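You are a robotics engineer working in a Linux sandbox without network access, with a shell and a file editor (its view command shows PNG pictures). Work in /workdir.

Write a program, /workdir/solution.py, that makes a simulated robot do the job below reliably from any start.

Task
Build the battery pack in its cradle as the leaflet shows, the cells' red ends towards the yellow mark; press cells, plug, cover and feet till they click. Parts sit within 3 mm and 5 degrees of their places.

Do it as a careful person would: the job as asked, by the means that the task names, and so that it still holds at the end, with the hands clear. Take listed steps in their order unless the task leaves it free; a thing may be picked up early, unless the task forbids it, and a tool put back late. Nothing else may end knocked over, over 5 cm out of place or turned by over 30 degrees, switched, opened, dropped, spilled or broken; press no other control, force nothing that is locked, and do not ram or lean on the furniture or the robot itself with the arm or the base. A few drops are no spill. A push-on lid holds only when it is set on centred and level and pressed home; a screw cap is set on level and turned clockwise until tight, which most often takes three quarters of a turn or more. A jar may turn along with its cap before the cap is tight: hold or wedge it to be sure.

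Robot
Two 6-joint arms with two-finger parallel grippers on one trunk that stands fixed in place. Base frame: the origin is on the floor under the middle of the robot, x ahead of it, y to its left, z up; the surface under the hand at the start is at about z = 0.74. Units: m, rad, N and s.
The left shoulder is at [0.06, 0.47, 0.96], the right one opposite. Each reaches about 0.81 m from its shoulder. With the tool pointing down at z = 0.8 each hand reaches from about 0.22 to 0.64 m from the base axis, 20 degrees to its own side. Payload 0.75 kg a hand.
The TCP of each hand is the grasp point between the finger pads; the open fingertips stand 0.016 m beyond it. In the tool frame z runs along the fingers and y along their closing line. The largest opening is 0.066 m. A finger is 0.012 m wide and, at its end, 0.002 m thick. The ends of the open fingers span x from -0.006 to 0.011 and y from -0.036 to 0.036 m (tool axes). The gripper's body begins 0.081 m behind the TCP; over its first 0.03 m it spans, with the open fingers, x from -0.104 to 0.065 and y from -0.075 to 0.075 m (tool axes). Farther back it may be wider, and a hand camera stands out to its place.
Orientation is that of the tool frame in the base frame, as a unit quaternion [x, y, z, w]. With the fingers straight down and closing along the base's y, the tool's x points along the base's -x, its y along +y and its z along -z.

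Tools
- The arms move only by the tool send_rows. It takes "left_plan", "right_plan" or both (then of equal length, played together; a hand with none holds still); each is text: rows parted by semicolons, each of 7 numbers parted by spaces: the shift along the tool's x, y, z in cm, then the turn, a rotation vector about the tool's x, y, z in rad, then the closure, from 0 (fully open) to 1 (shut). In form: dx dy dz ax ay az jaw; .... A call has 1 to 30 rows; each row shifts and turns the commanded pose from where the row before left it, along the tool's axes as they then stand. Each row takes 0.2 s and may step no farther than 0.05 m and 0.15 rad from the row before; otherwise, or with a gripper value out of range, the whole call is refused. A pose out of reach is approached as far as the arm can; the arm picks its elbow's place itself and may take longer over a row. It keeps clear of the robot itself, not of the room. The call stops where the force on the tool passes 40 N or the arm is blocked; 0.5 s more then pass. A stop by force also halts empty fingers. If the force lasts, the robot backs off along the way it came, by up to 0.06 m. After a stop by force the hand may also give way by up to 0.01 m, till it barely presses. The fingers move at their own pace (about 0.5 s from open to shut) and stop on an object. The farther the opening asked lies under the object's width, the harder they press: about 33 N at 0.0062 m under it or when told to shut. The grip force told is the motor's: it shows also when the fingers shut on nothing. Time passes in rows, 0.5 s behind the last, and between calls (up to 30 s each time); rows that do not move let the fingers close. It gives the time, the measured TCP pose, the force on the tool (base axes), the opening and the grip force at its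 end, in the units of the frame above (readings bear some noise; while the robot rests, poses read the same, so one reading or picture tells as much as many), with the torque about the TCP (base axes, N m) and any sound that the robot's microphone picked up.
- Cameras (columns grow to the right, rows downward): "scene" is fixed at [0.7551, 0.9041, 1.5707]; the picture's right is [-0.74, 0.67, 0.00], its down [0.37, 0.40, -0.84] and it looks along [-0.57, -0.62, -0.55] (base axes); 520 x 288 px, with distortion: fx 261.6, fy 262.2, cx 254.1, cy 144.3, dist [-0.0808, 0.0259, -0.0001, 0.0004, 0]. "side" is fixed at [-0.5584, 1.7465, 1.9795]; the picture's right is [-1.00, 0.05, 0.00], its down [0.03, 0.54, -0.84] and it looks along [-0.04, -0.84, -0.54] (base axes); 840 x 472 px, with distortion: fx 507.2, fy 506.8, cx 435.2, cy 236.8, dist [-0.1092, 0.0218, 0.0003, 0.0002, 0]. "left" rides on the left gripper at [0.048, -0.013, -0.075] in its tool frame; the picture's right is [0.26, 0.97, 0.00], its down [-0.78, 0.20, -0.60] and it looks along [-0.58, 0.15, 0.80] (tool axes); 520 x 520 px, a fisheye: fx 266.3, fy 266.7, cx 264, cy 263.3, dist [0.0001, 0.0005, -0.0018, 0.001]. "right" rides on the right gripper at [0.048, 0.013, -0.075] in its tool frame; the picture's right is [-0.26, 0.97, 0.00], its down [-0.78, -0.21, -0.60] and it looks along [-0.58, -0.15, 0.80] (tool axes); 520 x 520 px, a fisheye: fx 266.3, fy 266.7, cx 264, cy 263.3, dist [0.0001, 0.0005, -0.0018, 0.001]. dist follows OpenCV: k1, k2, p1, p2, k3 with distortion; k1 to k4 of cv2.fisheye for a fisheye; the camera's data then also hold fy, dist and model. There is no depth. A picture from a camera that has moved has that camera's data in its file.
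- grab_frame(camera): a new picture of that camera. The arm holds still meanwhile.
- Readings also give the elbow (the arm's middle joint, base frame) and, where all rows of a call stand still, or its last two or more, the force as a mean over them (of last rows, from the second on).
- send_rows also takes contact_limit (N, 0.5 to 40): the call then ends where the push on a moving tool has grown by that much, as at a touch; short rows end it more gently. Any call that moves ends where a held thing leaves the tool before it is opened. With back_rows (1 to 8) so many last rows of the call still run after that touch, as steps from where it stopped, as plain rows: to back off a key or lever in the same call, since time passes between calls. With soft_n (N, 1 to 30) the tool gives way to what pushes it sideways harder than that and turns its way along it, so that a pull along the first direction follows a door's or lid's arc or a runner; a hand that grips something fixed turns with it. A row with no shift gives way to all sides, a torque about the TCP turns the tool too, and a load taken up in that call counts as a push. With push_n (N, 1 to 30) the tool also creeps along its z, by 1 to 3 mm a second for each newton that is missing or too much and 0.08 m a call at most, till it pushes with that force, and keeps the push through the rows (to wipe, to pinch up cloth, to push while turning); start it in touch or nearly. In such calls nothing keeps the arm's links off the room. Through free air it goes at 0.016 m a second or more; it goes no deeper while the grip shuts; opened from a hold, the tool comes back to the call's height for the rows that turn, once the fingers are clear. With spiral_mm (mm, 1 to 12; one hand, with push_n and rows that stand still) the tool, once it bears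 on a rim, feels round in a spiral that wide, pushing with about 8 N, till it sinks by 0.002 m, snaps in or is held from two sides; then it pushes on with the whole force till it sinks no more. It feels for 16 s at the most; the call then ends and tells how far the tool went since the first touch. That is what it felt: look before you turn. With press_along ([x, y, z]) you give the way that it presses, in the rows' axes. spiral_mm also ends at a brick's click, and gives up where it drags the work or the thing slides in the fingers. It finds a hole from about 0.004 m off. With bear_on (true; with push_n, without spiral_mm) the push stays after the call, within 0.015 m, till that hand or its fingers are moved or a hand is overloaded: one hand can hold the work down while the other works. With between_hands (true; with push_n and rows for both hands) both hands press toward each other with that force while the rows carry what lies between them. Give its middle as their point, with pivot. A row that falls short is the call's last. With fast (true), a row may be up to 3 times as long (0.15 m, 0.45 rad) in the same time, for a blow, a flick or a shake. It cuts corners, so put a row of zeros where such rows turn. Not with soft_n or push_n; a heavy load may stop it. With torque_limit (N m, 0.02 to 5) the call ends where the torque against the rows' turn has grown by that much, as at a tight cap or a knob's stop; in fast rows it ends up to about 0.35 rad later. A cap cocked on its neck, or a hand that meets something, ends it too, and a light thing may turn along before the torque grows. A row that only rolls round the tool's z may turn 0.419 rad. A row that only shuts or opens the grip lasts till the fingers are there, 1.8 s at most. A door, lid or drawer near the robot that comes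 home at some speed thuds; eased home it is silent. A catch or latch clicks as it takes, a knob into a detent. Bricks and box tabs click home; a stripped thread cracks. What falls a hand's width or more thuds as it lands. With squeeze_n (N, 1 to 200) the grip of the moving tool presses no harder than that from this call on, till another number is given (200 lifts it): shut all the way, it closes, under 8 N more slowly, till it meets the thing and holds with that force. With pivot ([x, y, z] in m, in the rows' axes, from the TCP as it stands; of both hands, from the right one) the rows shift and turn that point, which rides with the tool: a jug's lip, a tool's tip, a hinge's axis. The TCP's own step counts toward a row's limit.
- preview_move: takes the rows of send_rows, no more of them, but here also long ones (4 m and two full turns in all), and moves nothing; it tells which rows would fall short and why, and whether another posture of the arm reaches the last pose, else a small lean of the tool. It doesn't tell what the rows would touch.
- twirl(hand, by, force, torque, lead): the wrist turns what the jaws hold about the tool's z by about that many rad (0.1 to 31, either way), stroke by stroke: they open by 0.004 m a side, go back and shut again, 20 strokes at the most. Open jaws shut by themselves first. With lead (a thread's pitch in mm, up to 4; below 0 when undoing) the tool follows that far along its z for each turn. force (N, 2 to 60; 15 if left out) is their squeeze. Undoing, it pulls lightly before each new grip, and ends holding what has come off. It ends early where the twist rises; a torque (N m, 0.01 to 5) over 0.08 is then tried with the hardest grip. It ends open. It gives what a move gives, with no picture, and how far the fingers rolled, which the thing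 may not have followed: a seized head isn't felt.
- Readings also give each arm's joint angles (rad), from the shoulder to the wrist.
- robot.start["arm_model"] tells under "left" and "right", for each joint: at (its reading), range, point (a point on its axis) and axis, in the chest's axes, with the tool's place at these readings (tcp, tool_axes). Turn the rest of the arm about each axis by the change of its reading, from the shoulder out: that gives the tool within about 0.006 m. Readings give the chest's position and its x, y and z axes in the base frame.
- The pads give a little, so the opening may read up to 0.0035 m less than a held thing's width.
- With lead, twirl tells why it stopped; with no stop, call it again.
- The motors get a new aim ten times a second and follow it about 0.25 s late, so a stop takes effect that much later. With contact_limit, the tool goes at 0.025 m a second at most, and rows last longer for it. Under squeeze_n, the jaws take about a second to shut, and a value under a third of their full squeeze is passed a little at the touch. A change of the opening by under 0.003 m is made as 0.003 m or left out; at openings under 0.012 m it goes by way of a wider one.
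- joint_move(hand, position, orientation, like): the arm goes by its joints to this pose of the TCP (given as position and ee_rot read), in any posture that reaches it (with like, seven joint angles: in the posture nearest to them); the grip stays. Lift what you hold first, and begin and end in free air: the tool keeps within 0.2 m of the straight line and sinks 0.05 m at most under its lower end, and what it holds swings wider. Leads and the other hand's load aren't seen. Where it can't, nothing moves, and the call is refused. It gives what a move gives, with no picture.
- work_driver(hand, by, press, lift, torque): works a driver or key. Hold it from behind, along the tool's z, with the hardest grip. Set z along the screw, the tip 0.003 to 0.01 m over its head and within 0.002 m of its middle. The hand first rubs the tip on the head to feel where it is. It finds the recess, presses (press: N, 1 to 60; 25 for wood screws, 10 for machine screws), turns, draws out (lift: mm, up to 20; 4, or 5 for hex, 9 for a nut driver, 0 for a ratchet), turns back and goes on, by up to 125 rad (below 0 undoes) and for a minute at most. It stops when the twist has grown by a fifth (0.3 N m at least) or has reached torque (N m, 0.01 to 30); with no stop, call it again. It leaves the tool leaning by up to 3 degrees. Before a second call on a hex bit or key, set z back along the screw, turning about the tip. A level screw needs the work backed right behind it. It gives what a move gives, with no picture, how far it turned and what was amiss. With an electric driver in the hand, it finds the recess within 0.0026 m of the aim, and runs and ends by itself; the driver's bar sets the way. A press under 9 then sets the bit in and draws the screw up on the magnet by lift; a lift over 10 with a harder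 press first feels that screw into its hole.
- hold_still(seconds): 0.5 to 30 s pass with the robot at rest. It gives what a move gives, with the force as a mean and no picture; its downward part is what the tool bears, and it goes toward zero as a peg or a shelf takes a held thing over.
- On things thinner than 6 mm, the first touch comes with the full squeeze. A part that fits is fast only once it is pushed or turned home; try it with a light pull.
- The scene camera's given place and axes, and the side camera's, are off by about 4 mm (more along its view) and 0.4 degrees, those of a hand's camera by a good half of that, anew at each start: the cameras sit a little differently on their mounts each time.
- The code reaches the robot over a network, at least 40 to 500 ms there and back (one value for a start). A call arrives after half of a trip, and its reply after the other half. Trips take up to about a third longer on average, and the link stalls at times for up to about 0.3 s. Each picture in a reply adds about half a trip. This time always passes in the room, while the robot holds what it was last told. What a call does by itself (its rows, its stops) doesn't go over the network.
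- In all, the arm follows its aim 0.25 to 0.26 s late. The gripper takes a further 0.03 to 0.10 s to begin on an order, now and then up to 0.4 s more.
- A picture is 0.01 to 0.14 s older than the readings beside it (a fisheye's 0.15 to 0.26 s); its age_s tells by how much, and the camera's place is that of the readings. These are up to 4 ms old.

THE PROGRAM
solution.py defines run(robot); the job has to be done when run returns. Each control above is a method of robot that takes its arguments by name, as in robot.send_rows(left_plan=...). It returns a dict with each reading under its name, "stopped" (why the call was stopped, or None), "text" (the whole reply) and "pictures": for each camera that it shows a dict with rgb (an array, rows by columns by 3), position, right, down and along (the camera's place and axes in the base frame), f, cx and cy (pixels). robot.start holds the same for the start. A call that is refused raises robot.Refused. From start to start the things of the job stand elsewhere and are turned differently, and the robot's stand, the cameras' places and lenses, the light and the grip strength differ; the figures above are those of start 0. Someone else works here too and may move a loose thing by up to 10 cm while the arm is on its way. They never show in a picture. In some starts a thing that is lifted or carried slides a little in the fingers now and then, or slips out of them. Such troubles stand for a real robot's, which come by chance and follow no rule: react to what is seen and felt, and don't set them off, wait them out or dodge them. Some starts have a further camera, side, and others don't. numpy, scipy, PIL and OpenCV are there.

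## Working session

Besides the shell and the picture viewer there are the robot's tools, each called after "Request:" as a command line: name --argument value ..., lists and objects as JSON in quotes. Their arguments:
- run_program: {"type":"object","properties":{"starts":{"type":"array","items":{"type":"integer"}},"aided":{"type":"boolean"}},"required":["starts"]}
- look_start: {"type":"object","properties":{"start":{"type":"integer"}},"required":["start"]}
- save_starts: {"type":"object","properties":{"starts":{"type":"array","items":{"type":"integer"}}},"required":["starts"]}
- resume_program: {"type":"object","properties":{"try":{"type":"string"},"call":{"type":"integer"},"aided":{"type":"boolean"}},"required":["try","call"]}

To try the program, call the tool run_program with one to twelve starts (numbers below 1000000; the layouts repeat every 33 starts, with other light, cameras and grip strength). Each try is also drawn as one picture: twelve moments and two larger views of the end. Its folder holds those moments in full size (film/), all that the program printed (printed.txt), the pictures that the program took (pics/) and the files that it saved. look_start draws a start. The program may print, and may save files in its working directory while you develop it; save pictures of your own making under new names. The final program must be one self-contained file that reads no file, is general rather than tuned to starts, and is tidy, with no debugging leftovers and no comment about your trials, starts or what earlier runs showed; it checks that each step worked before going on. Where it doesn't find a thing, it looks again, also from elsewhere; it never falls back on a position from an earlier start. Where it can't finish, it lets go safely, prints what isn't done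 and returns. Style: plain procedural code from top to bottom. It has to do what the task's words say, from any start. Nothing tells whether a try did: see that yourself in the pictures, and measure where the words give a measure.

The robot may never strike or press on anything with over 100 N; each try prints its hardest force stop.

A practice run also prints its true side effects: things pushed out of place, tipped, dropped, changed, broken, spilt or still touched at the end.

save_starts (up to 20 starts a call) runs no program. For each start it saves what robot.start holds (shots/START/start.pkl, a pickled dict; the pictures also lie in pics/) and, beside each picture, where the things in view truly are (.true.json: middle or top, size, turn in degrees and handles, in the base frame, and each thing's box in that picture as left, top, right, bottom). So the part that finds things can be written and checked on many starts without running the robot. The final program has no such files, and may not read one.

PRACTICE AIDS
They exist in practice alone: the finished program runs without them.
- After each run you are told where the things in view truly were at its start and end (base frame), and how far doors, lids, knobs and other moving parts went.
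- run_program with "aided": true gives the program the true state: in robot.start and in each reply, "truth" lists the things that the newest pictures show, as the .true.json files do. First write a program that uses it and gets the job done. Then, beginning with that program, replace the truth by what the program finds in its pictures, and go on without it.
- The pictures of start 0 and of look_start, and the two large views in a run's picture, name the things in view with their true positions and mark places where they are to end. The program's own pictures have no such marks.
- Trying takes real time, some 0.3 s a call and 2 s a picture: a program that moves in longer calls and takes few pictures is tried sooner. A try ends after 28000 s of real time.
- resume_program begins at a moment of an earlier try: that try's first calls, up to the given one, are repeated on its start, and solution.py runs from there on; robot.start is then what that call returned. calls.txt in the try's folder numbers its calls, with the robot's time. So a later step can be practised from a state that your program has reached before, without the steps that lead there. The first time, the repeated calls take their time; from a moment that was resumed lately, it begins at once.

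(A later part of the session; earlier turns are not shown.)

```bash
cd /workdir && cat src/f_plan.py dev/trace.py build.sh off.py show.py
```

```text
# ---------------------------------------------------------------- planning grasps

TIP = MM * np.array([[8.7, 0, 16.8], [0, 0, 15.4]])  # the corners of a fingertip


# Points on the hand's body, on the camera's stalk, on the bracket opposite to it and on the wrist.
BODY = MM * np.array([(x, y, z) for x in (-40, -20, 0, 20, 40) for y in np.linspace(-75, 75, 9) for z in (-78, -111)]
                     + [(x, y, z) for x in (50, 66) for y in (-26, -9, 9, 26) for z in (-64, -90)]
                     + [(x, y, z) for x, z in ((-60, -88), (-82, -81), (-104, -84), (-122, -115), (-100, -150)) for y in (-30, -10, 10, 30)]
                     + [(x, y, z) for x in (-40, 0, 40) for y in (-40, 0, 40) for z in (-160, -200, -235)])


def finger_points(width):
    """Points on the fingers at that opening, in the tool frame."""
    fingers = []
    for back in (0, 2, 4, 7, 10, 14, 19, 25, 32, 40, 50, 60):
        near, far, out = 8.7 + 0.1 * back, -0.29 * back, 2 + 0.78 * back
        rim = np.array([(far, 0), (far, 2 + 0.1 * back), (near - 8, out), (near, out), (near, 0), (far, 0)])
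        fingers += [(*(a + (b - a) * t), 16.3 - back) for a, b in zip(rim, rim[1:]) for t in (0, 0.33, 0.67)]
    fingers = MM * np.array(fingers) + [0, width / 2, 0]
    return np.vstack([fingers, fingers * [1, -1, 1]])


def grasp(turn, pitch, along, lowest, softness=1.0):
    """The tool in a thing's frame: turned about z and leaning between its fingers by these degrees,
    its tips so many mm along the thing and their lowest corner at that height. With a small softness (m),
    it is that corner which lies there, rather than the tips' middle."""
    R = rz(turn * DEG) @ ry(pitch * DEG) @ DOWN
    tip = TIP @ R.T
    middle = np.average(tip, 0, np.exp(-tip[:, 2] / softness))
    return pose(R, np.array([along, 0, lowest]) * MM - [*middle[:2], tip[:, 2].min()])


def grasps(turns, pitches, alongs, lowest, softness=1.0):
    return [grasp(turn, pitch, along, lowest, softness) for turn in turns for pitch in pitches for along in alongs]


PITCHES = range(-42, 37, 6)
GRASPS = {
    'shell': grasps((0, 180), PITCHES, range(-75, 76, 15), 1.5),
    'cover': grasps((0, 180), PITCHES, range(-75, 76, 15), 4),
    'cell': grasps((0, 180), PITCHES, (-10, -5, 0, 5, 10), -3.5),
    'board': grasps((0, 180), PITCHES, (-30, -15, 0, 15, 30), 13),
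    'plug': [pose(ry(a * DEG) @ rz(turn * DEG) @ DOWN) @ shift(-0.004, 0, -0.012) for a in range(-180, 180, 6) for turn in (0, 180)]
    + [pose(ry(a * DEG) @ rz(np.pi / 2)) @ G for a in (0, 90, 180, 270) for G in grasps((0, 180), PITCHES, (0,), -3)],
    'foot': grasps((0, 180, 90, 270), PITCHES, (0,), 7),
}
GRASPS = {kind: np.array(poses) for kind, poses in GRASPS.items()}
SIZE = {'shell': (238, 58, 18), 'cover': (220, 58, 16), 'cell': (65, 18, 18), 'board': (124, 2, 18), 'plug': (16, 40, 20),
        'foot': (24, 14, 12)}
LEEWAY = 0.011  # by how much the fingers open beyond a thing to take it


def thickness(kind, G):
    """How thick the thing is between the fingers, for a grasp G."""
    return SIZE[kind][np.abs(G[:3, 1]).argmax()] * MM


def widened(heights, size):
    return cv2.dilate(heights, cv2.getStructuringElement(cv2.MORPH_ELLIPSE, (size, size)))


def terrain(*but):
    """The height map, widened a little and a lot."""
    heights = height_map(*but)
    return [widened(heights, size) for size in (3, 9, 25)]


def sinking(heights, poses, points):
    """For each pose, how deep the lowest of its points lies under the map."""
    moved = (points @ poses[:, :3, :3].transpose(0, 2, 1) + poses[:, None, :3, 3] - MAP[0, 0]).astype(np.float32)
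    u, v = (np.clip(moved[..., i] / MM + 0.5, 0, heights.shape[1 - i] - 1).astype(int) for i in (0, 1))
    return (heights[v, u] - moved[..., 2]).max(1)


def reach_cost(hand, poses):
    """Infinite for poses out of reach; grows with the tool's lean, a flat view and towards the arm's limits."""
    wrist, room = wrist_of(hand, poses), slack(hand, poses)
    distance = np.linalg.norm(wrist, axis=1)
    heading = np.arctan2(wrist[:, 1], wrist[:, 0])
    dip = np.arctan2(-wrist[:, 2], np.hypot(wrist[:, 0], wrist[:, 1])) + np.arccos(np.clip(distance / (UPPER_ARM + FOREARM), 0, 1))
    forearm = np.stack([np.cos(heading) * np.cos(dip), np.sin(heading) * np.cos(dip), -np.sin(dip)], 1)
    local = np.einsum('nij,ni->nj', poses[:, :3, :3], forearm)
    roll = np.abs(np.arctan2(local[:, 1], -local[:, 0]))
    lean = np.arccos(np.clip(-poses[:, 2, 2], -1, 1))
    cost = 0.6 * (lean / (30 * DEG)) ** 2 + np.clip((0.016 - room) / 0.009, 0, None) ** 2 + np.clip((roll - 2.5) / 0.3, 0, None) ** 2
    cost += np.clip((np.arccos(-poses[:, 2, :3] @ MOUNT[hand][:3, 2]) - 45 * DEG) / (16 * DEG), 0, None) ** 2
    good = (room > 0.003) & (distance > 0.24) & (local[:, 2] < 0.88) & (roll < 2.8) & (lean < 50 * DEG)
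    doubtful = good & (poses[:, 0, 3] < TRUNK[0] + 0.24)
    body = BODY @ poses[doubtful][:, :3:2, :3].transpose(0, 2, 1) + poses[doubtful][:, None, :3:2, 3]
    good[doubtful] = ~(body < TRUNK).all(2).any(1)
    return np.where(good, cost, np.inf)


def touch_cost(maps, poses, width):
    """Grows with how near the gripper, at that opening, comes to anything."""
    fingers = finger_points(min(width, WIDEST))
    deep = lambda heights, points, margin, most: np.clip((sinking(heights, poses, points) + margin) / MM, 0, most)
    return (0.8 * deep(maps[0], fingers, 0, 15) + 0.15 * deep(maps[1], fingers, 0, 15)
            + 0.4 * deep(maps[1], BODY, 0.004, 30) + 0.08 * deep(maps[2], BODY, 0.015, 30))


def variants(kind, X, rolls, either_way):
    """The poses that stand for the same place."""
    if kind == 'cell':
        return [X @ pose(rx(roll * DEG)) for roll in rolls]
    return [X, X @ pose(rz(np.pi))] if either_way and kind in ('cover', 'board', 'foot') else [X]


def stand_costs(hand, kind, places, maps, leeway):
    """For each grasp, the least cost of holding the thing at one of the places, and which place that is."""
    G = GRASPS[kind]
    poses = (np.array(places)[:, None] @ G).reshape(-1, 4, 4)
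    cost = reach_cost(hand, poses)
    widths = np.tile([thickness(kind, g) for g in G], len(places)) if maps else []
    for width in np.unique(widths):
        chosen = np.isfinite(cost) & (widths == width)
        if chosen.any():
            cost[chosen] += touch_cost(maps, poses[chosen], width + leeway)
    cost = cost.reshape(len(places), -1)
    return cost.min(0), cost.argmin(0)


PICK_ROLLS = (0, -12, 12, -24, 24, -32, 32, -38, 38, -44, 44)
SEAT_ROLLS = (0, -7, 7, -14, 14, -21, 21)


def pick_costs(kind, X, maps):
    """For each hand: the cost of each grasp on a thing at X, and the thing's pose that goes with it."""
    tips = (GRASPS[kind] @ [*TIP.mean(0), 1])[:, 0]
    off_centre = (tips / (0.022 if kind == 'cell' else 0.045)) ** 2
    picks, places = {}, np.array(variants(kind, X, PICK_ROLLS, False))
    if kind == 'cell':  # the bench stops the lower finger early; the upper one rolls the cell towards it
        places = np.array([shift(*X[:3, 1] * -0.006 * np.sin(roll * DEG)) @ V for roll, V in zip(PICK_ROLLS, places)])
    for hand in HANDS:
        cost, which = stand_costs(hand, kind, places, maps, LEEWAY)
        picks[hand] = cost + off_centre, places[which]
    for hand, failed in S['failed']:
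        alike = np.abs(picks[hand][1] @ GRASPS[kind] - failed) @ [0.02, 0.02, 0.02, 1] < 0.015
        picks[hand][0][alike.all(1)] += 3
    return picks


def put_costs(kind, places, maps, weight=1.0):
    costs = {hand: stand_costs(hand, kind, places, maps, 0.003) for hand in HANDS}
    return {hand: (weight * cost, np.array(places)[which]) for hand, (cost, which) in costs.items()}


def best_move(kind, picks, puts):
    """The cheapest way to take a thing from one place to the other with one grasp."""
    hand = min(HANDS, key=lambda hand: (picks[hand][0] + puts[hand][0]).min())
    total = picks[hand][0] + puts[hand][0]
    i = total.argmin()
    return {'cost': total[i], 'hand': hand, 'grasp': GRASPS[kind][i], 'from': picks[hand][1][i], 'to': puts[hand][1][i]}


def resting(kind, X, x, y, yaw):
    """The pose of a thing that lies like X, at that spot on the bench."""
    R = rz(yaw - yaw_of(X @ pose(rz(np.pi / 2)))) @ X[:3, :3] if kind == 'plug' else rz(yaw)
    low = 0.009 if kind == 'cell' else -(corners(SOLIDS[kind][0]) @ R.T)[:, 2].min()
    return pose(R, (x, y, TABLE + low))


def free_places(kind, heights):
    """Some hundred places on the bare bench with room for the thing and the fingers: (x, y, yaw, room) each."""
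    room = cv2.distanceTransform(np.uint8(S['bare'] & (heights < MM)), cv2.DIST_L2, 3) * MM
    length, width = np.array(SIZE[kind][1::-1] if kind == 'plug' else SIZE[kind][:2]) * MM
    spots = MAP[::15, ::15].reshape(-1, 3)
    spots = spots[(np.hypot(spots[:, 0] - 0.06, np.abs(spots[:, 1]) - 0.47) < 0.66) & (room[::15, ::15].ravel() > 0.03)]
    places = []
    for yaw in np.arange(0, 360, 15) * DEG:
        spine = np.linspace(-1, 1, 9)[:, None] * (length - width) / 2 * rz(yaw + np.pi / 2 * (kind == 'plug'))[:2, 0]
        least = sample(room, (spots[:, None, :2] + spine - MAP[0, 0, :2]) / MM).min(1) - width / 2
        places += [(x, y, yaw, margin) for (x, y, _), margin in zip(spots, least) if margin > (0.012 if width > 0.05 else 0.022)]
    return np.random.default_rng(len(S['failed'])).permutation(places)[:700]


def plug_turns(kind, X):
    """The turns about its length that bring a plug one quarter nearer to standing."""
    angle = np.arctan2(X[2, 0], X[2, 2])
    if kind != 'plug' or abs(angle) < 45 * DEG:
        return []
    return [np.sign(angle) * np.pi / 2] if abs(angle) < 135 * DEG else [np.pi / 2, -np.pi / 2]


def onward_cost(kind, rest, seat_puts, maps):
    """What it costs to bring a thing on from the bench."""
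    picks = pick_costs(kind, rest, maps)
    costs = [picks[hand][0][(rest @ pose(ry(turn)) @ GRASPS[kind])[:, 2, 2] < -np.cos(56 * DEG)].min()
             for turn in plug_turns(kind, rest) for hand in HANDS]
    return min(costs) + 10 if costs else best_move(kind, picks, seat_puts)['cost']


def plan_detour(thing, picks, seat_puts, maps, turn):
    """The cheapest move to a spot on the bench, from where the thing goes on; a plug is turned on the way."""
    kind, X = thing['kind'], thing['pose'] @ pose(ry(turn))

    def judge(rest, room, maps):
        places = variants(kind, rest, (0, -12, 12, -24, 24), False)
        if turn:  # set down on its edge, a plug falls the last bit by itself
            places = [resting(kind, rest @ pose(ry(-0.2 * turn)), *rest[:2, 3], yaw_of(rest @ pose(rz(np.pi / 2))))]
        first = best_move(kind, picks, put_costs(kind, places, maps))
        then = min(onward_cost(kind, rest, seat_puts, maps), 40) if np.isfinite(first['cost']) else 0
        way = np.linalg.norm(rest[:2, 3] - X[:2, 3]) + 0.5 * np.linalg.norm(rest[:2, 3] - S['cradle'][:2, 3])
        return dict(first, cost=first['cost'] + then + 2 * way + 0.03 / room, rest=rest, room=room, spot=True)

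    rough = [judge(resting(kind, X, x, y, yaw), room, None) for x, y, yaw, room in free_places(kind, maps[0])]
    fine = [judge(plan['rest'], plan['room'], maps) for plan in sorted(rough, key=lambda plan: plan['cost'])[:25]]
    return min(fine, key=lambda plan: plan['cost'], default={'cost': np.inf})


def plan_seating(things, seats, park=False):
    """The best next move that brings one of the things towards one of the seats, or off the cradle."""
    kind = things[0]['kind']
    maps = terrain()
    puts = [put_costs(kind, variants(kind, seat, SEAT_ROLLS, True), maps, 1.5) for seat in seats]
    plans, starts = [], []
    for thing in things:
        picks = pick_costs(kind, thing['pose'], terrain(thing))
        starts.append((min(picks[hand][0].min() for hand in HANDS), thing, picks))
        plans += [dict(best_move(kind, picks, put), thing=thing, seat=i, spot=False) for i, put in enumerate(puts) if not park]
    ease = [min(put[hand][0].min() for hand in HANDS) for put in puts]
    best = min(plans, key=lambda plan: plan['cost'] - ease[plan['seat']], default={'cost': np.inf, 'seat': 0, 'spot': False})
    if best['cost'] - ease[best['seat']] > 5:
        _, thing, picks = min(starts, key=lambda start: start[0])
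        for turn in plug_turns(kind, thing['pose']) + [0.0]:
            if turn or best['cost'] > 12 or not best['spot']:
                detour = plan_detour(thing, picks, puts[best['seat']], terrain(thing), turn)
                if detour['cost'] + 2 < best['cost']:
                    best = dict(detour, thing=thing, seat=best['seat'])
    return best


def cheapest(options, maps, width):
    """Of the poses for each hand, the hand and pose that cost least, with that cost."""
    best = (np.inf, None, None)
    for hand, poses in options.items():
        if len(poses):
            cost = reach_cost(hand, np.array(poses)) + touch_cost(maps, np.array(poses), width)
            best = min(best, (cost.min(), hand, poses[cost.argmin()]), key=lambda option: option[0])
    return best


# ---------------------------------------------------------------- the seats, in the shell's frame

FAR_ROW = [shift(x, 0.0145, 0.0127) for x in (-0.07, 0, 0.07)]
NEAR_ROW = [shift(x, -0.0145, 0.0127) for x in (-0.07, 0, 0.07)]
BOARD_SEAT = shift(z=0.003)
PLUG_SEAT = shift(0.1195, 0, 0.0135)
COVER_SEAT = shift(z=0.008)
FOOT_SEATS = [COVER_SEAT @ shift(x, 0, 0.0162) for x in (-0.078, 0.078)]
SHELL_SEAT = shift(-0.009)  # in the cradle's frame


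def in_the_way(thing):
    """Whether a loose thing lies where the shell has to go."""
    line = apply(inv(S['cradle']) @ thing['pose'], np.linspace(-1, 1, 9)[:, None] * [SOLIDS[thing['kind']][0][1] * MM, 0, 0])
    return (np.abs(line[:, :2]) < (0.135, 0.05)).all(1).any()


import pickle, time, traceback
np.set_printoptions(linewidth=200, suppress=True, precision=1)
LOG, FITS, TRUTH, EVENTS, CUR = [], [], [], [], {}
NOTES = open('notes.txt', 'w')
def note(*a):
    print(f"[{S['reading']['t']:.0f}|{len(LOG) - 1}]", *a, file=NOTES, flush=True)
    if a[0] in ('PUT', 'SURVEY', 'TIPS', '  STOP', 'ANCHOR'): EVENTS.append({'PUT': lambda: a[1][:2] + '+-'[not a[2]], 'SURVEY': lambda: 'S' + a[1], 'TIPS': lambda: 'tips' + '+-'[not a[1]], '  STOP': lambda: 'slip' if 'left the' in a[1] else 'STOP', 'ANCHOR': lambda: 'anchor'}[a[0]]())
_look = look
def look(hand):
    raw = S['robot'].grab_frame(camera=hand)
    p = prepare(hand, raw['pictures'][hand], opening(hand))
    p['index'] = len(LOG)
    LOG.append({k: v for k, v in p.items() if k not in ('smooth', 'free', 'rgb')})
    LOG[-1].update(t=S['reading']['t'], truth=raw.get('truth'), things=[dict(t) for t in S.get('things', [])])
    return p
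_fit = fit
def fit(pictures, shape, start, spread, boxes=(), *a, **k):
    r = _fit(pictures, shape, start, spread, boxes, *a, **k)
    o = shape(apply(inv(r['pose']), eye(pictures[0])[:3, 3])).astype(np.float32) if len(pictures) == 1 else None
    FITS.append(dict(r, pics=[p.get('index') for p in pictures], outline=o, start=start, spread=spread, boxes=boxes))
    return r
def six(M): return untwist(M) * [1000, 1000, 1000, 1 / DEG, 1 / DEG, 1 / DEG]
def lean(M): return int(np.degrees(np.arccos(min(1, -M[2, 2]))))
_plan = plan_seating
def plan_seating(things, seats, park=False):
    p = _plan(things, seats, park)
    if np.isfinite(p['cost']):
        note('PLAN', things[0]['kind'], p['hand'], 'spot' if p['spot'] else f"seat{p['seat']}", f"cost {p['cost']:.1f} lean", lean(p['from'] @ p['grasp']), lean(p['to'] @ p['grasp']), 'from', p['from'][:3, 3] * 1000, 'to', p['to'][:3, 3] * 1000)
    else: note('PLAN', things[0]['kind'], 'none')
    return p
_track = track
def track(picture, thing):
    before = thing['pose']; n = len(FITS)
    ok = _track(picture, thing)
    r = max(FITS[n:], key=lambda r: r['count'])
    note(' track', ok, six(inv(before) @ r['pose']), r['count'], f"{r['share']:.2f}")
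    return ok
_grip = measure_grip
def measure_grip(picture, thing):
    before = thing['grip']; n = len(FITS)
    ok = _grip(picture, thing)
    note(' grip', ok, six(inv(before) @ thing['grip']), [(f['count'], round(float(f['share']), 2)) for f in FITS[n:]], f"w {picture['opening'] * 1000:.1f}")
    return ok
_station = measure_station
def measure_station(picture, kind, held=None):
    n = len(FITS); before = seat_frame(kind)
    r = _station(picture, kind, held)
    CUR['station'] = r
    note(' station', six(inv(before) @ r), 'play', six(inv(before) @ seat_frame(kind))[[0, 1, 5]], [(f['count'], round(float(f['share']), 2)) for f in FITS[n:]])
    return r
_settle = settle
def settle(hand, goal, *a, **k):
    r = _settle(hand, goal, *a, **k)
    e = tool(hand) @ inv(goal)
    note(' settle', (tool(hand)[:3, 3] - goal[:3, 3]) * 1000, rotvec(e[:3, :3]) / DEG)
    return r
_send = send
def send(paths, **options):
    r = _send(paths, **options)
    if r['stopped']: note('  FELT' if 'push_n' in options else '  STOP', r['stopped'][:170])
    for line in r['text'].split('\n'):
        if not line.startswith(('t:', 'left', 'right', 'chest', 'stopped', 'stops so')) and 'stops so far' not in line: note('  SAID', line[:150])
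    return r
_push = push
def push(hand, force, *a, **k):
    r = _push(hand, force, *a, **k)
    if CUR.get('seat') is not None:
        t = CUR['plan']['thing']; F = inv(CUR['station'])
        at = (tool(hand) @ t['grip'])[:3, 3] if opening(hand) > 0.005 or t['kind'] == 'board' else apply(tool(hand), TIP.mean(0))
        note('  push', -force[2], (apply(F, at) - CUR['seat'][:3, 3]) * 1000, r[hand + '_wrist_force'][2])
    return r
_take = take
def take(plan):
    CUR['plan'] = plan; CUR['seat'] = None
    r = _take(plan)
    note('TAKE', r, apply(inv(plan['thing']['grip']), TIP).round(4).ravel() * 1000 if r else '')
    return r
_lower = lower_into_seat
def lower_into_seat(hand, thing, seat):
    CUR['seat'] = seat; c = S['clicks']
    r = _lower(hand, thing, seat); note('LOWER', r, 'clicks', S['clicks'] - c); return r
_feel = feel_round
def feel_round(hand):
    _feel(hand); t = CUR['plan']['thing']; EVENTS.append('spiral')
    note('  push', 'spiral', (apply(inv(CUR['station']), (tool(hand) @ t['grip'])[:3, 3]) - CUR['seat'][:3, 3]) * 1000, 0)
_offset = offset_from_seat
def offset_from_seat(*a):
    r = _offset(*a); note(' offset', None if r is None else six(r), FITS[-1]['count'], f"{FITS[-1]['share']:.2f}"); return r
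_tips = press_with_fingertips
def press_with_fingertips(*a):
    r = _tips(*a); note('TIPS', r); return r
_put = put_in
def put_in(plan, seat):
    r = _put(plan, seat); note('PUT', plan['thing']['kind'], r)
    CUR['bad'] = CUR.get('bad', 0) + (not r)
    if CUR['bad'] > 4: raise Exception('too many bad puts')
    return r
MOVES = []
_learn = learn_friction
def learn_friction(hand):
    goal, lead = S['goal'][hand]
    MOVES.append(dict(hand=hand, t=S['reading']['t'], goal=goal, lead=lead, aim=joints(hand, S['aim'][hand]), read=read_joints(hand), band=S['band'][hand].copy(), w=opening(hand), jaw=S['jaw'][hand]))
    _learn(hand)
_anchor = anchor
def anchor(hand):
    if LOG: note('ANCHOR', hand, tool(hand)[:3, 3] * 1000)
    _anchor(hand)
_inspect = inspect
def inspect(thing):
    r = _inspect(thing); note('INSPECT', r, [t['pose'][2, :3] for t in known(thing['kind'])]); return r
_survey = survey
def survey(pictures):
    _survey(pictures)
    note('SURVEY', ''.join(str(len(known(k))) for k in COUNT))
    CUR['surveys'] = CUR.get('surveys', 0) + 1
    if CUR['surveys'] > 7: raise Exception('too many surveys')
_run = run
def run(robot):
    try: _run(robot)
    except Exception: traceback.print_exc(file=__import__('sys').stdout)
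    finally:
        keep = {k: S[k] for k in S if k not in ('robot', 'reading')}
        pickle.dump(dict(pics=LOG, fits=FITS, S=keep, moves=MOVES), open('log.pkl', 'wb'))
        print(' '.join(EVENTS), 'cpu', round(time.process_time()))
#!/bin/bash
# usage: build.sh [dev-file ...]  -> solution.py
cd /workdir
cat src/[a-z]_*.py "$@" > solution.py
cat src/[a-z]_*.py > lib.py
python3 -m py_compile solution.py
from lib import *
import lib, pickle, glob
from tools_view import save, grid
np.set_printoptions(linewidth=200, suppress=True, precision=2)
def load_run(path, prepare=True):
    d = pickle.load(open(path + '/log.pkl', 'rb'))
    S.clear(); S.update(d['S'])
    files = [f for f in sorted(glob.glob(path + '/pics/*.png'), key=lambda f: int(f.split('/')[-1].split('_')[0])) if ('left' in f or 'right' in f) and '/000_' not in f]
    for p, f in zip(d['pics'], files[-len(d['pics']):]):
        if 'rgb' not in p: p['rgb'] = cv2.imread(f)[..., ::-1].copy()
    for p in d['pics'] if prepare else ():
        p['smooth'] = cv2.GaussianBlur(p['rgb'].astype(np.float32), (0, 0), 0.7)
        p['free'] = free_view(p)
    return d
def gam(im, g=0.5):
    return (255 * (np.clip(im, 0, 255) / 255.0) ** g).astype(np.uint8)
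def ortho(p, frame, hx, hy, step, g=1.0, ticks=10, gain=1.0):
    """hx, hy, step in mm; y is up"""
    x, y = np.meshgrid(np.arange(-hx, hx + 1e-9, step), np.arange(hy, -hy - 1e-9, -step))
    at = pixels(p, apply(inv(eye(p)) @ frame, np.dstack([x, y, 0 * x]) * MM)).astype(np.float32)
    im = gam(cv2.remap(p['rgb'], at, None, cv2.INTER_CUBIC) * gain, g)
    if ticks:
        for t in np.arange(-(hx // ticks) * ticks, hx + 1e-9, ticks):
            u = int(round((t + hx) / step)); cv2.line(im, (u, 0), (u, 14 if t == 0 else 6), (255, 0, 0), 1); cv2.line(im, (u, im.shape[0] - 7), (u, im.shape[0]), (255, 0, 0), 1)
        for t in np.arange(-(hy // ticks) * ticks, hy + 1e-9, ticks):
            v = int(round((hy - t) / step)); cv2.line(im, (0, v), (14 if t == 0 else 6, v), (255, 0, 0), 1); cv2.line(im, (im.shape[1] - 7, v), (im.shape[1], v), (255, 0, 0), 1)
    return im
def overlay(p, X, outline, scale=2, g=1.0, crop=None, agree=None, im=None):
    im = cv2.resize(gam(p['rgb'], g), None, fx=scale, fy=scale, interpolation=cv2.INTER_CUBIC) if im is None else im
    at = (pixels(p, apply(inv(eye(p)) @ X, outline[:, :3])) + 0.5) * scale - 0.5
    for i, a in enumerate(at):
        c = (0, 255, 255) if agree is None or agree[i] else (255, 0, 255)
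        cv2.circle(im, (int(a[0] * 16), int(a[1] * 16)), 12, c, -1, cv2.LINE_AA, 4)
    if crop:
        c = at.mean(0).astype(int); h = crop * scale // 2
        im = np.pad(im, ((h, h), (h, h), (0, 0)))[max(c[1], 0):max(c[1], 0) + 2 * h, max(c[0], 0):max(c[0], 0) + 2 * h]
    return im
def bundle(P, make, params, X, sig_p=2.0, tie=(0.5 * MM, 0.15 * DEG), rounds=(8, 6, 4, 3, 2, 2, 2), common=(0.02, 0.02, 0.002, 0.02, 0.02, 0.1), any_sign=False, least=3.0, boxes=lambda X: ()):
    """make(params dict, viewer) -> outline. Returns params, common pose, per-picture poses"""
    names = list(params); v = np.array([params[n] for n in names], float); v0 = v.copy(); X0 = X.copy()
    n = len(v); E = np.zeros((len(P), 6))
    sp = np.array([sig_p[k] for k in names]) if isinstance(sig_p, dict) else np.full(n, sig_p)
    for radius in rounds:
        N = n + 6 + 6 * len(P)
        pr = np.r_[sp, common, np.tile([tie[0]] * 3 + [tie[1]] * 3, len(P))] ** -2.0
        H = np.diag(pr); g = pr * np.r_[v - v0, untwist(inv(X0) @ X), E.ravel()]; res = []
        for i, p in enumerate(P):
            Xi = X @ twist(E[i]); cam = eye(p); M = inv(cam) @ Xi; viewer = apply(inv(Xi), cam[:3, 3])
            o = make(dict(zip(names, v)), viewer)
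            keep = ~hidden(apply(Xi, o[:, :3]), cam[:3, 3], boxes(Xi))
            found, normal, st, iv = find_edges(p, M, o, radius)
            f = lambda pts: ((pixels(p, pts) - found) * normal).sum(1)
            pts = apply(M, o[:, :3]); miss = f(pts)
            slope = np.stack([f(pts + d * 1e-5) - miss for d in M[:3, :3].T], 1) / 1e-5
            J = np.zeros((len(o), N)); Jp = np.hstack([slope, np.cross(o[:, :3], slope)])
            J[:, n:n + 6] = Jp; J[:, n + 6 + 6 * i:n + 12 + 6 * i] = Jp
            for k in range(n):
                for dlt in (1e-3, -1e-3):
                    w = v.copy(); w[k] += dlt; o2 = make(dict(zip(names, w)), viewer)
                    if o2.shape == o.shape: J[:, k] = (f(apply(M, o2[:, :3])) - miss) / dlt; break
            w = keep * iv * np.clip(st / least - 1, 0, 1) / (1 + (miss / (0.3 * radius)) ** 2) ** 2 / (0.45 * radius) ** 2
            H += J.T @ (J * w[:, None]); g += J.T @ (w * miss); res += list(miss[(w > 0) & (np.abs(miss) < 2)])
        st = -np.linalg.solve(H, g); v = v + st[:n]; X = X @ twist(st[n:n + 6]); E += st[n + 6:].reshape(-1, 6)
    sd = np.sqrt(np.diag(np.linalg.inv(H)))[:n]
    print({k: f'{a:.2f}±{b:.2f}' for k, a, b in zip(names, v, sd)}, 'rms', round(float(np.std(res)), 2), len(res), 'pose', X[:3, 3] * 1000, rotvec(X[:3, :3]) / DEG)
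    print('scatter', E.std(0) * np.r_[[1000] * 3, [1 / DEG] * 3])
    return dict(zip(names, v)), X, [X @ twist(e) for e in E]
def stack(P, Xs, frame, hx, hy, step, near=60, g=0.6, gain=1.5, ticks=5):
    acc = 0; ws = 1e-9
    x, y = np.meshgrid(np.arange(-hx, hx + 1e-9, step), np.arange(hy, -hy - 1e-9, -step))
    for p, X in zip(P, Xs):
        L = apply(frame, np.dstack([x, y, 0 * x]) * MM); v = apply(inv(X), eye(p)[:3, 3])
        at = pixels(p, apply(inv(eye(p)) @ X, L)).astype(np.float32)
        w = cv2.remap(p['free'], at, None, cv2.INTER_LINEAR) * np.exp(-(np.linalg.norm(L[..., :2] - v[:2], axis=-1) / MM / near) ** 4)
        acc = acc + cv2.remap(p['rgb'].astype(np.float32), at, None, cv2.INTER_CUBIC) * w[..., None]; ws = ws + w
    im = gam(acc / ws[..., None] * gain, g)
    for t in np.arange(-(hx // ticks) * ticks, hx + 1e-9, ticks):
        u = int(round((t + hx) / step)); cv2.line(im, (u, 0), (u, 14 if t == 0 else 6), (255, 0, 0), 1); cv2.line(im, (u, im.shape[0] - 7), (u, im.shape[0]), (255, 0, 0), 1)
    for t in np.arange(-(hy // ticks) * ticks, hy + 1e-9, ticks):
        v = int(round((hy - t) / step)); cv2.line(im, (0, v), (14 if t == 0 else 6, v), (255, 0, 0), 1); cv2.line(im, (im.shape[1] - 7, v), (im.shape[1], v), (255, 0, 0), 1)
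    return im
def plot(series, w=480, h=260, title='', dots=False, ylim=None):
    im = np.full((h, w, 3), 255, np.uint8)
    xs = np.concatenate([s[0] for s in series]); ys = np.concatenate([s[1] for s in series])
    x0, x1 = xs.min(), xs.max(); y0, y1 = ylim or (ys.min(), ys.max())
    f = lambda x, y: (int(30 + (x - x0) / (x1 - x0 + 1e-9) * (w - 40)), int(h - 15 - (y - y0) / (y1 - y0 + 1e-9) * (h - 35)))
    if y0 < 0 < y1: cv2.line(im, f(x0, 0), f(x1, 0), (200, 200, 200))
    if x0 < 0 < x1: cv2.line(im, f(0, y0), f(0, y1), (200, 200, 200))
    for (x, y), c in zip(series, [(0, 0, 0), (220, 0, 0), (0, 0, 230), (0, 160, 0), (200, 0, 200), (0, 170, 170)] * 3):
        pts = [f(a, b) for a, b in zip(x, y)]
        if dots:
            for p in pts: cv2.circle(im, p, 2, c, -1)
        else: cv2.polylines(im, [np.int32(pts)], False, c, 1, cv2.LINE_AA)
    cv2.putText(im, f'{title} y {y0:.1f}..{y1:.1f} x {x0:.1f}..{x1:.1f}', (30, 12), 0, 0.42, (0, 0, 0))
    return im
"""./py show.py run idx[,idx..] [scale] [cols] : pictures with the fits drawn"""
from off import *
import sys
def pic_with_fits(d, i, scale=1.0, g=0.7, fits=True):
    p = d['pics'][i]
    im = cv2.resize(gam(p['rgb'], g), None, fx=scale, fy=scale, interpolation=cv2.INTER_CUBIC)
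    for f in d['fits'] if fits else ():
        if f['pics'] == [i] and f.get('outline') is not None:
            X = f['pose']; cam = eye(p); o = f['outline'].astype(float)
            o = o[~hidden(apply(X, o[:, :3]), cam[:3, 3], f['boxes'])]
            if len(o) < 2: continue
            found, normal, st, free = find_edges(p, inv(cam) @ X, o, 2)
            miss = ((pixels(p, apply(inv(cam) @ X, o[:, :3])) - found) * normal).sum(1)
            im = overlay(p, X, o[free], scale, im=im, agree=((st > 3) & (abs(miss) < 1))[free])
    cv2.putText(im, str(i), (5, 20), 0, 0.7, (255, 255, 0), 2)
    return im
if __name__ == '__main__':
    d = load_run(sys.argv[1]); sc = float(sys.argv[3]) if len(sys.argv) > 3 else 1.0
    ims = [pic_with_fits(d, abs(int(i)), sc, fits=not i.startswith('-'))[:int(430 * sc)] for i in sys.argv[2].split(',')]
    save('a', grid(ims, int(sys.argv[4]) if len(sys.argv) > 4 else 3))
```

```bash
cd /workdir && grep -n "spiral\|FELT" runs/021_start*/notes.txt | cut -c1-260 | head -70; head -5 runs/021_start63/calls.txt; grep -n " 97[0-9]\.\| 98[0-9]\.\| 99[0-9]\." runs/021_start63/calls.txt | cut -c1-200 | head -30
```

```text
runs/021_start49/notes.txt:39:[180|26]   push spiral [2.3 1.1 0.7] 0
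runs/021_start49/notes.txt:208:[525|84]   push spiral [0.4 1.5 4.2] 0
runs/021_start49/notes.txt:243:[624|99]   FELT stopped in row 2 (right hand): it sank and bears again, or is held from two sides; the commanded pose is now the measured one
runs/021_start49/notes.txt:246:[624|99]   push spiral [-1.6  0.4  1. ] 0
runs/021_start49/notes.txt:267:[665|105]   FELT stopped in row 2 (right hand): the force on the tool passed its limit at 40 N (the readings are from after the stop); the commanded pose is now the measured one
runs/021_start49/notes.txt:269:[665|105]   push spiral [-1.2  1.5  4. ] 0
runs/021_start49/notes.txt:328:[820|128]   push spiral [-1.5  2.3 16.2] 0
runs/021_start49/notes.txt:342:[846|130]   FELT stopped in row 2 (right hand): it sank and bears again, or is held from two sides; the commanded pose is now the measured one
runs/021_start49/notes.txt:344:[846|130]   push spiral [-7.3  9.2  7.2] 0
runs/021_start49/notes.txt:357:[878|132]   push spiral [-1.4  3.3  7.3] 0
runs/021_start49/notes.txt:370:[914|134]   push spiral [-0.2  0.3  7. ] 0
runs/021_start63/notes.txt:39:[216|26]   push spiral [1.1 2.2 1.7] 0
runs/021_start63/notes.txt:333:[983|117]   push spiral [ 0.5 -0.8  4.7] 0
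runs/021_start63/notes.txt:347:[1023|119]   push spiral [-0.3  0.6  4.1] 0
runs/021_start63/notes.txt:360:[1057|121]   push spiral [ 1.7 -1.4  5.6] 0
runs/021_start63/notes.txt:373:[1092|123]   push spiral [ 1.2 -1.7  5.8] 0
runs/021_start63/notes.txt:398:[1162|130]   push spiral [-0.5  1.4  5.7] 0
runs/021_start63/notes.txt:411:[1206|132]   push spiral [-1.3 -0.3  5.9] 0
runs/021_start63/notes.txt:424:[1240|134]   push spiral [-0.4 -1.6  6.7] 0
runs/021_start63/notes.txt:437:[1278|136]   push spiral [0.3 0.4 6. ] 0
1 1.0 s joint_move
2 2.1 s joint_move
3 4.6 s send_rows
4 5.0 s grab_frame
5 5.6 s grab_frame
500:500 983.3 s send_rows
501:501 985.0 s send_rows
502:502 986.7 s send_rows
503:503 987.8 s send_rows
504:504 989.3 s send_rows
505:505 989.7 s grab_frame
506:506 991.6 s send_rows
507:507 992.7 s joint_move
508:508 994.7 s send_rows
509:509 996.2 s send_rows
510:510 997.5 s send_rows
511:511 997.9 s grab_frame
512:512 999.6 s send_rows
```

```bash
cd /workdir && sed -n 318,380p runs/021_start63/notes.txt | cut -c1-220; sed -n 490,512p runs/021_start63/calls.txt; sed -n 30,48p runs/021_start63/notes.txt | cut -c1-200
```

```text
[942|113]  settle [ 0.1 -1.5  2.8] [-0.3  0.2 -0.3]
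[942|114]  track True [-0.4  0.   0.  -0.   0.   0. ] 55 0.92
[944|114]  settle [ 0.3 -0.6  0.4] [-0.  -0.1  0.3]
[946|114]  settle [ 0.4 -0.   1.1] [ 0.2 -0.2 -0.1]
[949|115]  grip True [ 0.4 -1.2 -0.2  0.3  0.  -0.1] [(27, 0.69), (19, 0.41), (30, 1.0), (20, 0.43)] w 22.1
[949|115] TAKE True [-0.4  5.3 10.1 -0.4 -3.3  7.9]
[956|116]  grip True [ 0.   0.5  4.9  0.1  0.2 -0. ] [(3, 0.1), (32, 0.71), (3, 0.1), (42, 0.93)] w 22.1
[956|116]  station [ 1.   2.   0.9  0.  -0.1  0.3] play [ 0.4  0.1 -0. ] [(84, 0.93), (151, 0.87)]
[958|116]  settle [ 1.1 -0.3  2.4] [-0.5  0.1  0.3]
[958|117]  grip True [-0.2  0.   0.1  0.   0.  -0.1] [(0, 0.0), (44, 0.98), (4, 0.13), (43, 0.96)] w 22.8
[958|117]  station [-0.2  1.7  1.3  0.  -0.   0.3] play [-0.8  0.   0. ] [(86, 0.96), (157, 0.96)]
[961|117]  settle [-0.5  0.2 -0.4] [0.1 0.4 0.1]
[964|117]   push 3 [-0.8  1.1  4.3] 9.8
[966|117]   push 8 [-0.6  1.4  4.1] 15.6
[983|117]   SAID the left tool went since the first touch: [-0.0023, -0.0013, 0.0001]
[983|117]   push spiral [ 0.5 -0.8  4.7] 0
[985|117]   push 3 [ 0.4 -1.4  5.2] 8.8
[987|117]   push 8 [ 0.2 -1.3  4.9] 14.1
[989|117] LOWER False clicks 0
[989|118]  grip True [ 0.1  0.3 -6.9  0.1  0.1  0. ] [(14, 0.31), (31, 0.69), (14, 0.31), (42, 0.93)] w 22.8
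[989|118]  station [-0.   2.   1.5  0.  -0.2  0.2] play [-0.3  0.  -0.1] [(98, 0.92), (201, 1.0)]
[992|118] ANCHOR left [514.5  29.3 791.7]
[998|118]  settle [-0.6 -0.2 -0.5] [-0.   0.1 -0.1]
[998|119]  grip True [ 0.  -0.1  6.6  0.5  0.2  0.3] [(16, 0.34), (30, 0.65), (16, 0.34), (42, 0.93)] w 22.8
[998|119]  station [ 0.4  3.1  0.6  0.  -0.1  0.3] play [-0.1  1.   0. ] [(79, 0.89), (137, 0.8)]
[1001|119]  settle [-0.6  0.1 -2.3] [-0.1  0.4  0.1]
[1004|119]   push 3 [0.4 0.1 4.8] 8.4
[1006|119]   push 8 [0.5 0.1 4.5] 14.8
[1023|119]   SAID the left tool went since the first touch: [0.0006, 0.0011, 0.0002]
[1023|119]   push spiral [-0.3  0.6  4.1] 0
[1024|119]   push 3 [-0.   0.8  4. ] 16.1
[1026|119]   push 8 [0.  0.9 4.1] 20.2
[1029|119] LOWER False clicks 0
[1029|120]  grip True [-0.  -0.1  0.6 -0.1 -0.   0. ] [(0, 0.0), (44, 0.96), (22, 0.46), (44, 0.96)] w 22.8
[1029|120]  station [-0.4  3.8  0.3  0.  -0.1  0.2] play [-0.9  1.6 -0. ] [(77, 0.97), (122, 0.73)]
[1031|120]  settle [ 1.1  0.1 -2.5] [-0.2 -0.1 -0. ]
[1031|121]  grip True [-0.  -0.   0.3 -0.1  0.   0. ] [(0, 0.0), (44, 0.96), (6, 0.21), (44, 0.96)] w 22.8
[1031|121]  station [ 0.1  2.2  0.4  0.  -0.1  0.2] play [-0.2  0.1 -0. ] [(76, 0.86), (125, 0.74)]
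[1034|121]  settle [ 0.4 -0.1  0.1] [-0.1 -0.1 -0.1]
[1038|121]   push 3 [ 1.  -0.8  5.5] 13.7
[1040|121]   push 8 [ 1.  -0.9  5.5] 17.4
[1057|121]   SAID the left tool went since the first touch: [-0.0001, -0.001, 0.0002]
[1057|121]   push spiral [ 1.7 -1.4  5.6] 0
[1058|121]   push 3 [ 1.9 -1.7  5.7] 11.8
[1060|121]   push 8 [ 1.8 -1.9  5.5] 15.5
[1063|121] LOWER False clicks 0
[1063|122]  grip True [ 0.1 -0.   0.1 -0.   0.1 -0.1] [(0, 0.0), (44, 0.96), (16, 0.55), (45, 0.98)] w 22.8
[1063|122]  station [ 1.2  0.3  0.3  0.  -0.1  0.4] play [ 0.5 -1.6  0.1] [(78, 0.88), (118, 0.77)]
[1066|122]  settle [1.8 1.6 0.2] [-0.2  0.2  0.4]
[1066|123]  grip True [ 0.1  0.   0.1  0.1  0.2 -0.1] [(11, 0.38), (42, 0.91), (12, 0.41), (42, 0.91)] w 22.8
[1066|123]  station [ 0.6  2.   0.4  0.  -0.1  0.3] play [ 0.1 -0.1 -0. ] [(78, 0.89), (126, 0.77)]
[1070|123]  settle [-0.5  0.1  0.4] [-0.1  0.1 -0.1]
[1073|123]   push 3 [1.4 0.3 6.1] 9.5
[1075|123]   push 8 [1.5 0.3 5.8] 17.3
[1092|123]   SAID the left tool went since the first touch: [-0.0024, 0.0004, 0.0]
[1092|123]   push spiral [ 1.2 -1.7  5.8] 0
[1094|123]   push 3 [ 1.1 -1.9  5.9] 12.0
[1096|123]   push 8 [ 1.1 -2.1  5.9] 15.0
[1098|123] LOWER False clicks 0
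[1105|124]  grip True [-0.1 -0.   0.  -0.1 -0.1  0.2] [(22, 0.48), (10, 0.22), (16, 0.38), (15, 0.32)] w 22.8
[1110|124]   push 2.0 [ -97.9 -188.3  -24.5] 8.3
[1116|125]  track True [-11.    2.   -0.   -0.   -0.    7.7] 30 0.50
[1116|125] PUT foot False
490 949.5 s grab_frame
491 955.6 s send_rows
492 956.0 s grab_frame
493 958.0 s send_rows
494 958.3 s grab_frame
495 960.1 s send_rows
496 961.4 s send_rows
497 962.9 s send_rows
498 964.5 s send_rows
499 966.2 s send_rows
500 983.3 s send_rows
501 985.0 s send_rows
502 986.7 s send_rows
503 987.8 s send_rows
504 989.3 s send_rows
505 989.7 s grab_frame
506 991.6 s send_rows
507 992.7 s joint_move
508 994.7 s send_rows
509 996.2 s send_rows
510 997.5 s send_rows
511 997.9 s grab_frame
512 999.6 s send_rows
[189|25]  grip True [ 0.   0.1 -0.3 -0.1  0.2  0. ] [(165, 1.0), (165, 1.0)] w 57.4
[189|25]  station [ 1.2 -0.  -0.4 -0.  -0.  -0.3] play [0. 0. 0.] [(52, 1.0)]
[191|25]  settle [-0.8  0.3 -0.2] [0.2 0.2 0.1]
[191|26]  grip True [ 0.   0.  -0.1  0.   0.   0. ] [(165, 1.0), (165, 1.0)] w 57.4
[191|26]  station [ 0.  -0.7  1.7 -0.   0.  -0.3] play [0. 0. 0.] [(78, 0.8)]
[194|26]  settle [ 0.7 -0.2  0.8] [-0.1  0.  -0. ]
[197|26]   push 3 [2.3 0.1 1. ] 9.9
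[199|26]   push 8 [2.5 0.1 1.5] 17.4
[216|26]   SAID the left tool went since the first touch: [-0.0006, 0.0013, -0.0001]
[216|26]   push spiral [1.1 2.2 1.7] 0
[218|26]   push 3 [1.1 2.4 1.8] 11.6
[220|26]   push 8 [1.2 2.4 2.1] 16.5
[220|26] LOWER True clicks 0
[231|26] ANCHOR left [539.3  15.1 821.4]
[234|27]  station [ 0.6  0.8  1.4 -0.2 -0.1  0. ] play [0. 0. 0.] [(173, 0.98)]
[234|27]  offset [-0.8 -0.4  3.2 -0.8 -3.5 -1.5] 152 0.58
[234|27] PUT shell False
[234|27] PLAN shell right seat0 cost 22.7 lean 20 24 from [541.8 -38.7 748.5] to [542.2 -39.5 745.4]
[245|28]  track True [-1.6  1.5 -2.2  0.3  2.   1.8] 205 0.78
```

```bash
cd /workdir && cat tpush.py | head -30; python3 tpush.py 021 foot | cut -c1-230 | head -60
```

```text
import sys,re,glob
rows=[]
for f in sorted(glob.glob(f'runs/{sys.argv[1]}_*/notes.txt')):
    kind=None; st=[0,0,0]; cur=None
    for l in open(f):
        l=l.split('] ',1)[1].strip()
        num=lambda s:[float(x) for x in re.search(r'\[(.*?)\]',s).group(1).split()]
        if l.startswith('PLAN'): w=l.split(); kind=w[1]; lean=w[8] if len(w)>8 else ''; hand=w[2][0]; cur=None
        elif l.startswith('station'): cur=None
        elif l.startswith('push'):
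            v=num(l); v=[a-b for a,b in zip(v,st)]
            if cur is None: cur=dict(run=f.split('/')[1][9:],kind=kind,lean=hand+lean,first=v,z=[]); rows.append(cur)
            cur['z'].append(f"{l.split()[1]}:{v[2]:.1f}"); cur['last']=v
        elif l.startswith(('LOWER','TIPS')):
            if cur is None: cur=dict(run=f.split('/')[1][9:],kind=kind,lean=hand+lean,first=[0,0,0],last=[0,0,0],z=[]); rows.append(cur)
            cur['res']=l; cur=None
for k in sys.argv[2].split(','):
    for r in rows:
        if r['kind']==k: print(k,r['run'],r['lean'],'xy %.1f %.1f -> %.1f %.1f'%(*r['first'][:2],*r['last'][:2]),' '.join(r['z']),r.get('res'))
foot 35 r18 xy -1.0 -0.7 -> -1.5 -0.8 3:2.1 8:1.7 14:0.3 LOWER True clicks 1
foot 35 l6 xy 0.2 0.9 -> -0.0 0.3 3:1.5 8:0.4 LOWER True clicks 1
foot 40 r0 xy -0.5 0.0 -> -0.7 -0.0 3:1.8 8:0.6 14:-0.3 LOWER True clicks 1
foot 40 r29 xy -1.2 -0.4 -> -1.4 -0.2 3:2.6 8:2.1 14:1.2 LOWER True clicks 1
foot 43 r6 xy 0.6 -1.4 -> 0.2 -0.5 3:0.9 8:-2.2 LOWER True clicks 1
foot 43 l24 xy -2.1 1.4 -> -2.4 1.2 3:1.6 8:1.2 14:0.0 LOWER True clicks 1
foot 49 r6 xy 1.2 2.7 -> 1.0 2.4 3:3.0 8:2.9 14:2.6 20:2.3 LOWER True clicks 0
foot 49 r6 xy -2.7 2.5 -> 1.0 -5.3 3:16.1 8:15.7 spiral:16.2 3:10.6 8:8.8 LOWER False clicks 0
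foot 49 r6 xy -4.4 9.2 -> -10.6 12.9 3:17.8 8:13.3 spiral:7.2 3:7.5 8:7.4 LOWER False clicks 0
foot 49 r6 xy -0.5 2.4 -> -0.9 3.2 3:7.3 8:7.3 spiral:7.3 3:7.1 8:6.9 LOWER False clicks 0
foot 49 r6 xy 0.2 0.3 -> -2.0 1.7 3:6.8 8:6.7 spiral:7.0 3:7.1 LOWER False clicks 0
foot 49 r6 xy 65.9 69.7 -> 65.9 69.7 2.0:-24.9 None
foot 49 r11 xy -1.1 -0.2 -> -0.6 -0.2 3:2.3 8:1.8 14:0.9 LOWER True clicks 1
foot 53 r0 xy 1.5 0.2 -> 1.2 1.3 3:1.4 8:1.2 14:-0.0 20:-0.4 LOWER True clicks 0
foot 53 r0 xy 2.1 2.3 -> 2.0 2.8 4:14.8 10:13.0 16:11.7 TIPS True
foot 53 r18 xy -0.1 -0.6 -> -0.7 0.1 3:-2.0 8:-3.2 LOWER True clicks 1
foot 54 r0 xy 0.9 -0.0 -> 0.6 0.3 3:2.0 8:1.1 14:0.3 LOWER True clicks 1
foot 54 r29 xy -0.3 0.5 -> -0.2 0.9 3:2.9 8:1.6 LOWER True clicks 1
foot 63 r6 xy -0.1 0.2 -> 0.0 0.1 3:1.3 8:-0.2 LOWER True clicks 1
foot 63 l24 xy -0.8 1.1 -> 0.2 -1.3 3:4.3 8:4.1 spiral:4.7 3:5.2 8:4.9 LOWER False clicks 0
foot 63 l24 xy 0.4 0.1 -> 0.0 0.9 3:4.8 8:4.5 spiral:4.1 3:4.0 8:4.1 LOWER False clicks 0
foot 63 l24 xy 1.0 -0.8 -> 1.8 -1.9 3:5.5 8:5.5 spiral:5.6 3:5.7 8:5.5 LOWER False clicks 0
foot 63 l24 xy 1.4 0.3 -> 1.1 -2.1 3:6.1 8:5.8 spiral:5.8 3:5.9 8:5.9 LOWER False clicks 0
foot 63 l24 xy -97.9 -188.3 -> -97.9 -188.3 2.0:-24.5 None
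foot 63 l24 xy 0.8 1.2 -> 0.3 2.2 3:6.0 8:5.4 spiral:5.7 3:5.5 8:5.4 LOWER False clicks 0
foot 63 l24 xy 0.4 0.3 -> -1.0 0.2 3:5.7 8:5.7 spiral:5.9 3:5.8 8:5.8 LOWER False clicks 0
foot 63 l24 xy 0.6 -0.1 -> -0.5 -1.9 3:6.1 8:6.3 spiral:6.7 3:6.5 8:6.5 LOWER False clicks 0
foot 63 l24 xy 0.1 0.3 -> -0.4 0.7 3:5.9 8:5.9 spiral:6.0 3:6.2 8:6.1 LOWER False clicks 0
foot 63 l24 xy -95.9 -189.2 -> -95.9 -189.2 2.0:-32.1 None
foot 63 l24 xy -0.0 0.0 -> 0.3 0.4 3:0.7 8:0.4 14:0.4 20:0.3 LOWER True clicks 0
foot 63 l24 xy -0.3 2.7 -> -0.7 1.8 4:17.5 10:16.4 TIPS True
```

```bash
cd /workdir && ./py show.py runs/021_start63 -115,-116,-117,-118,-119,-123 1.0 3
```

```text
(no output)
```

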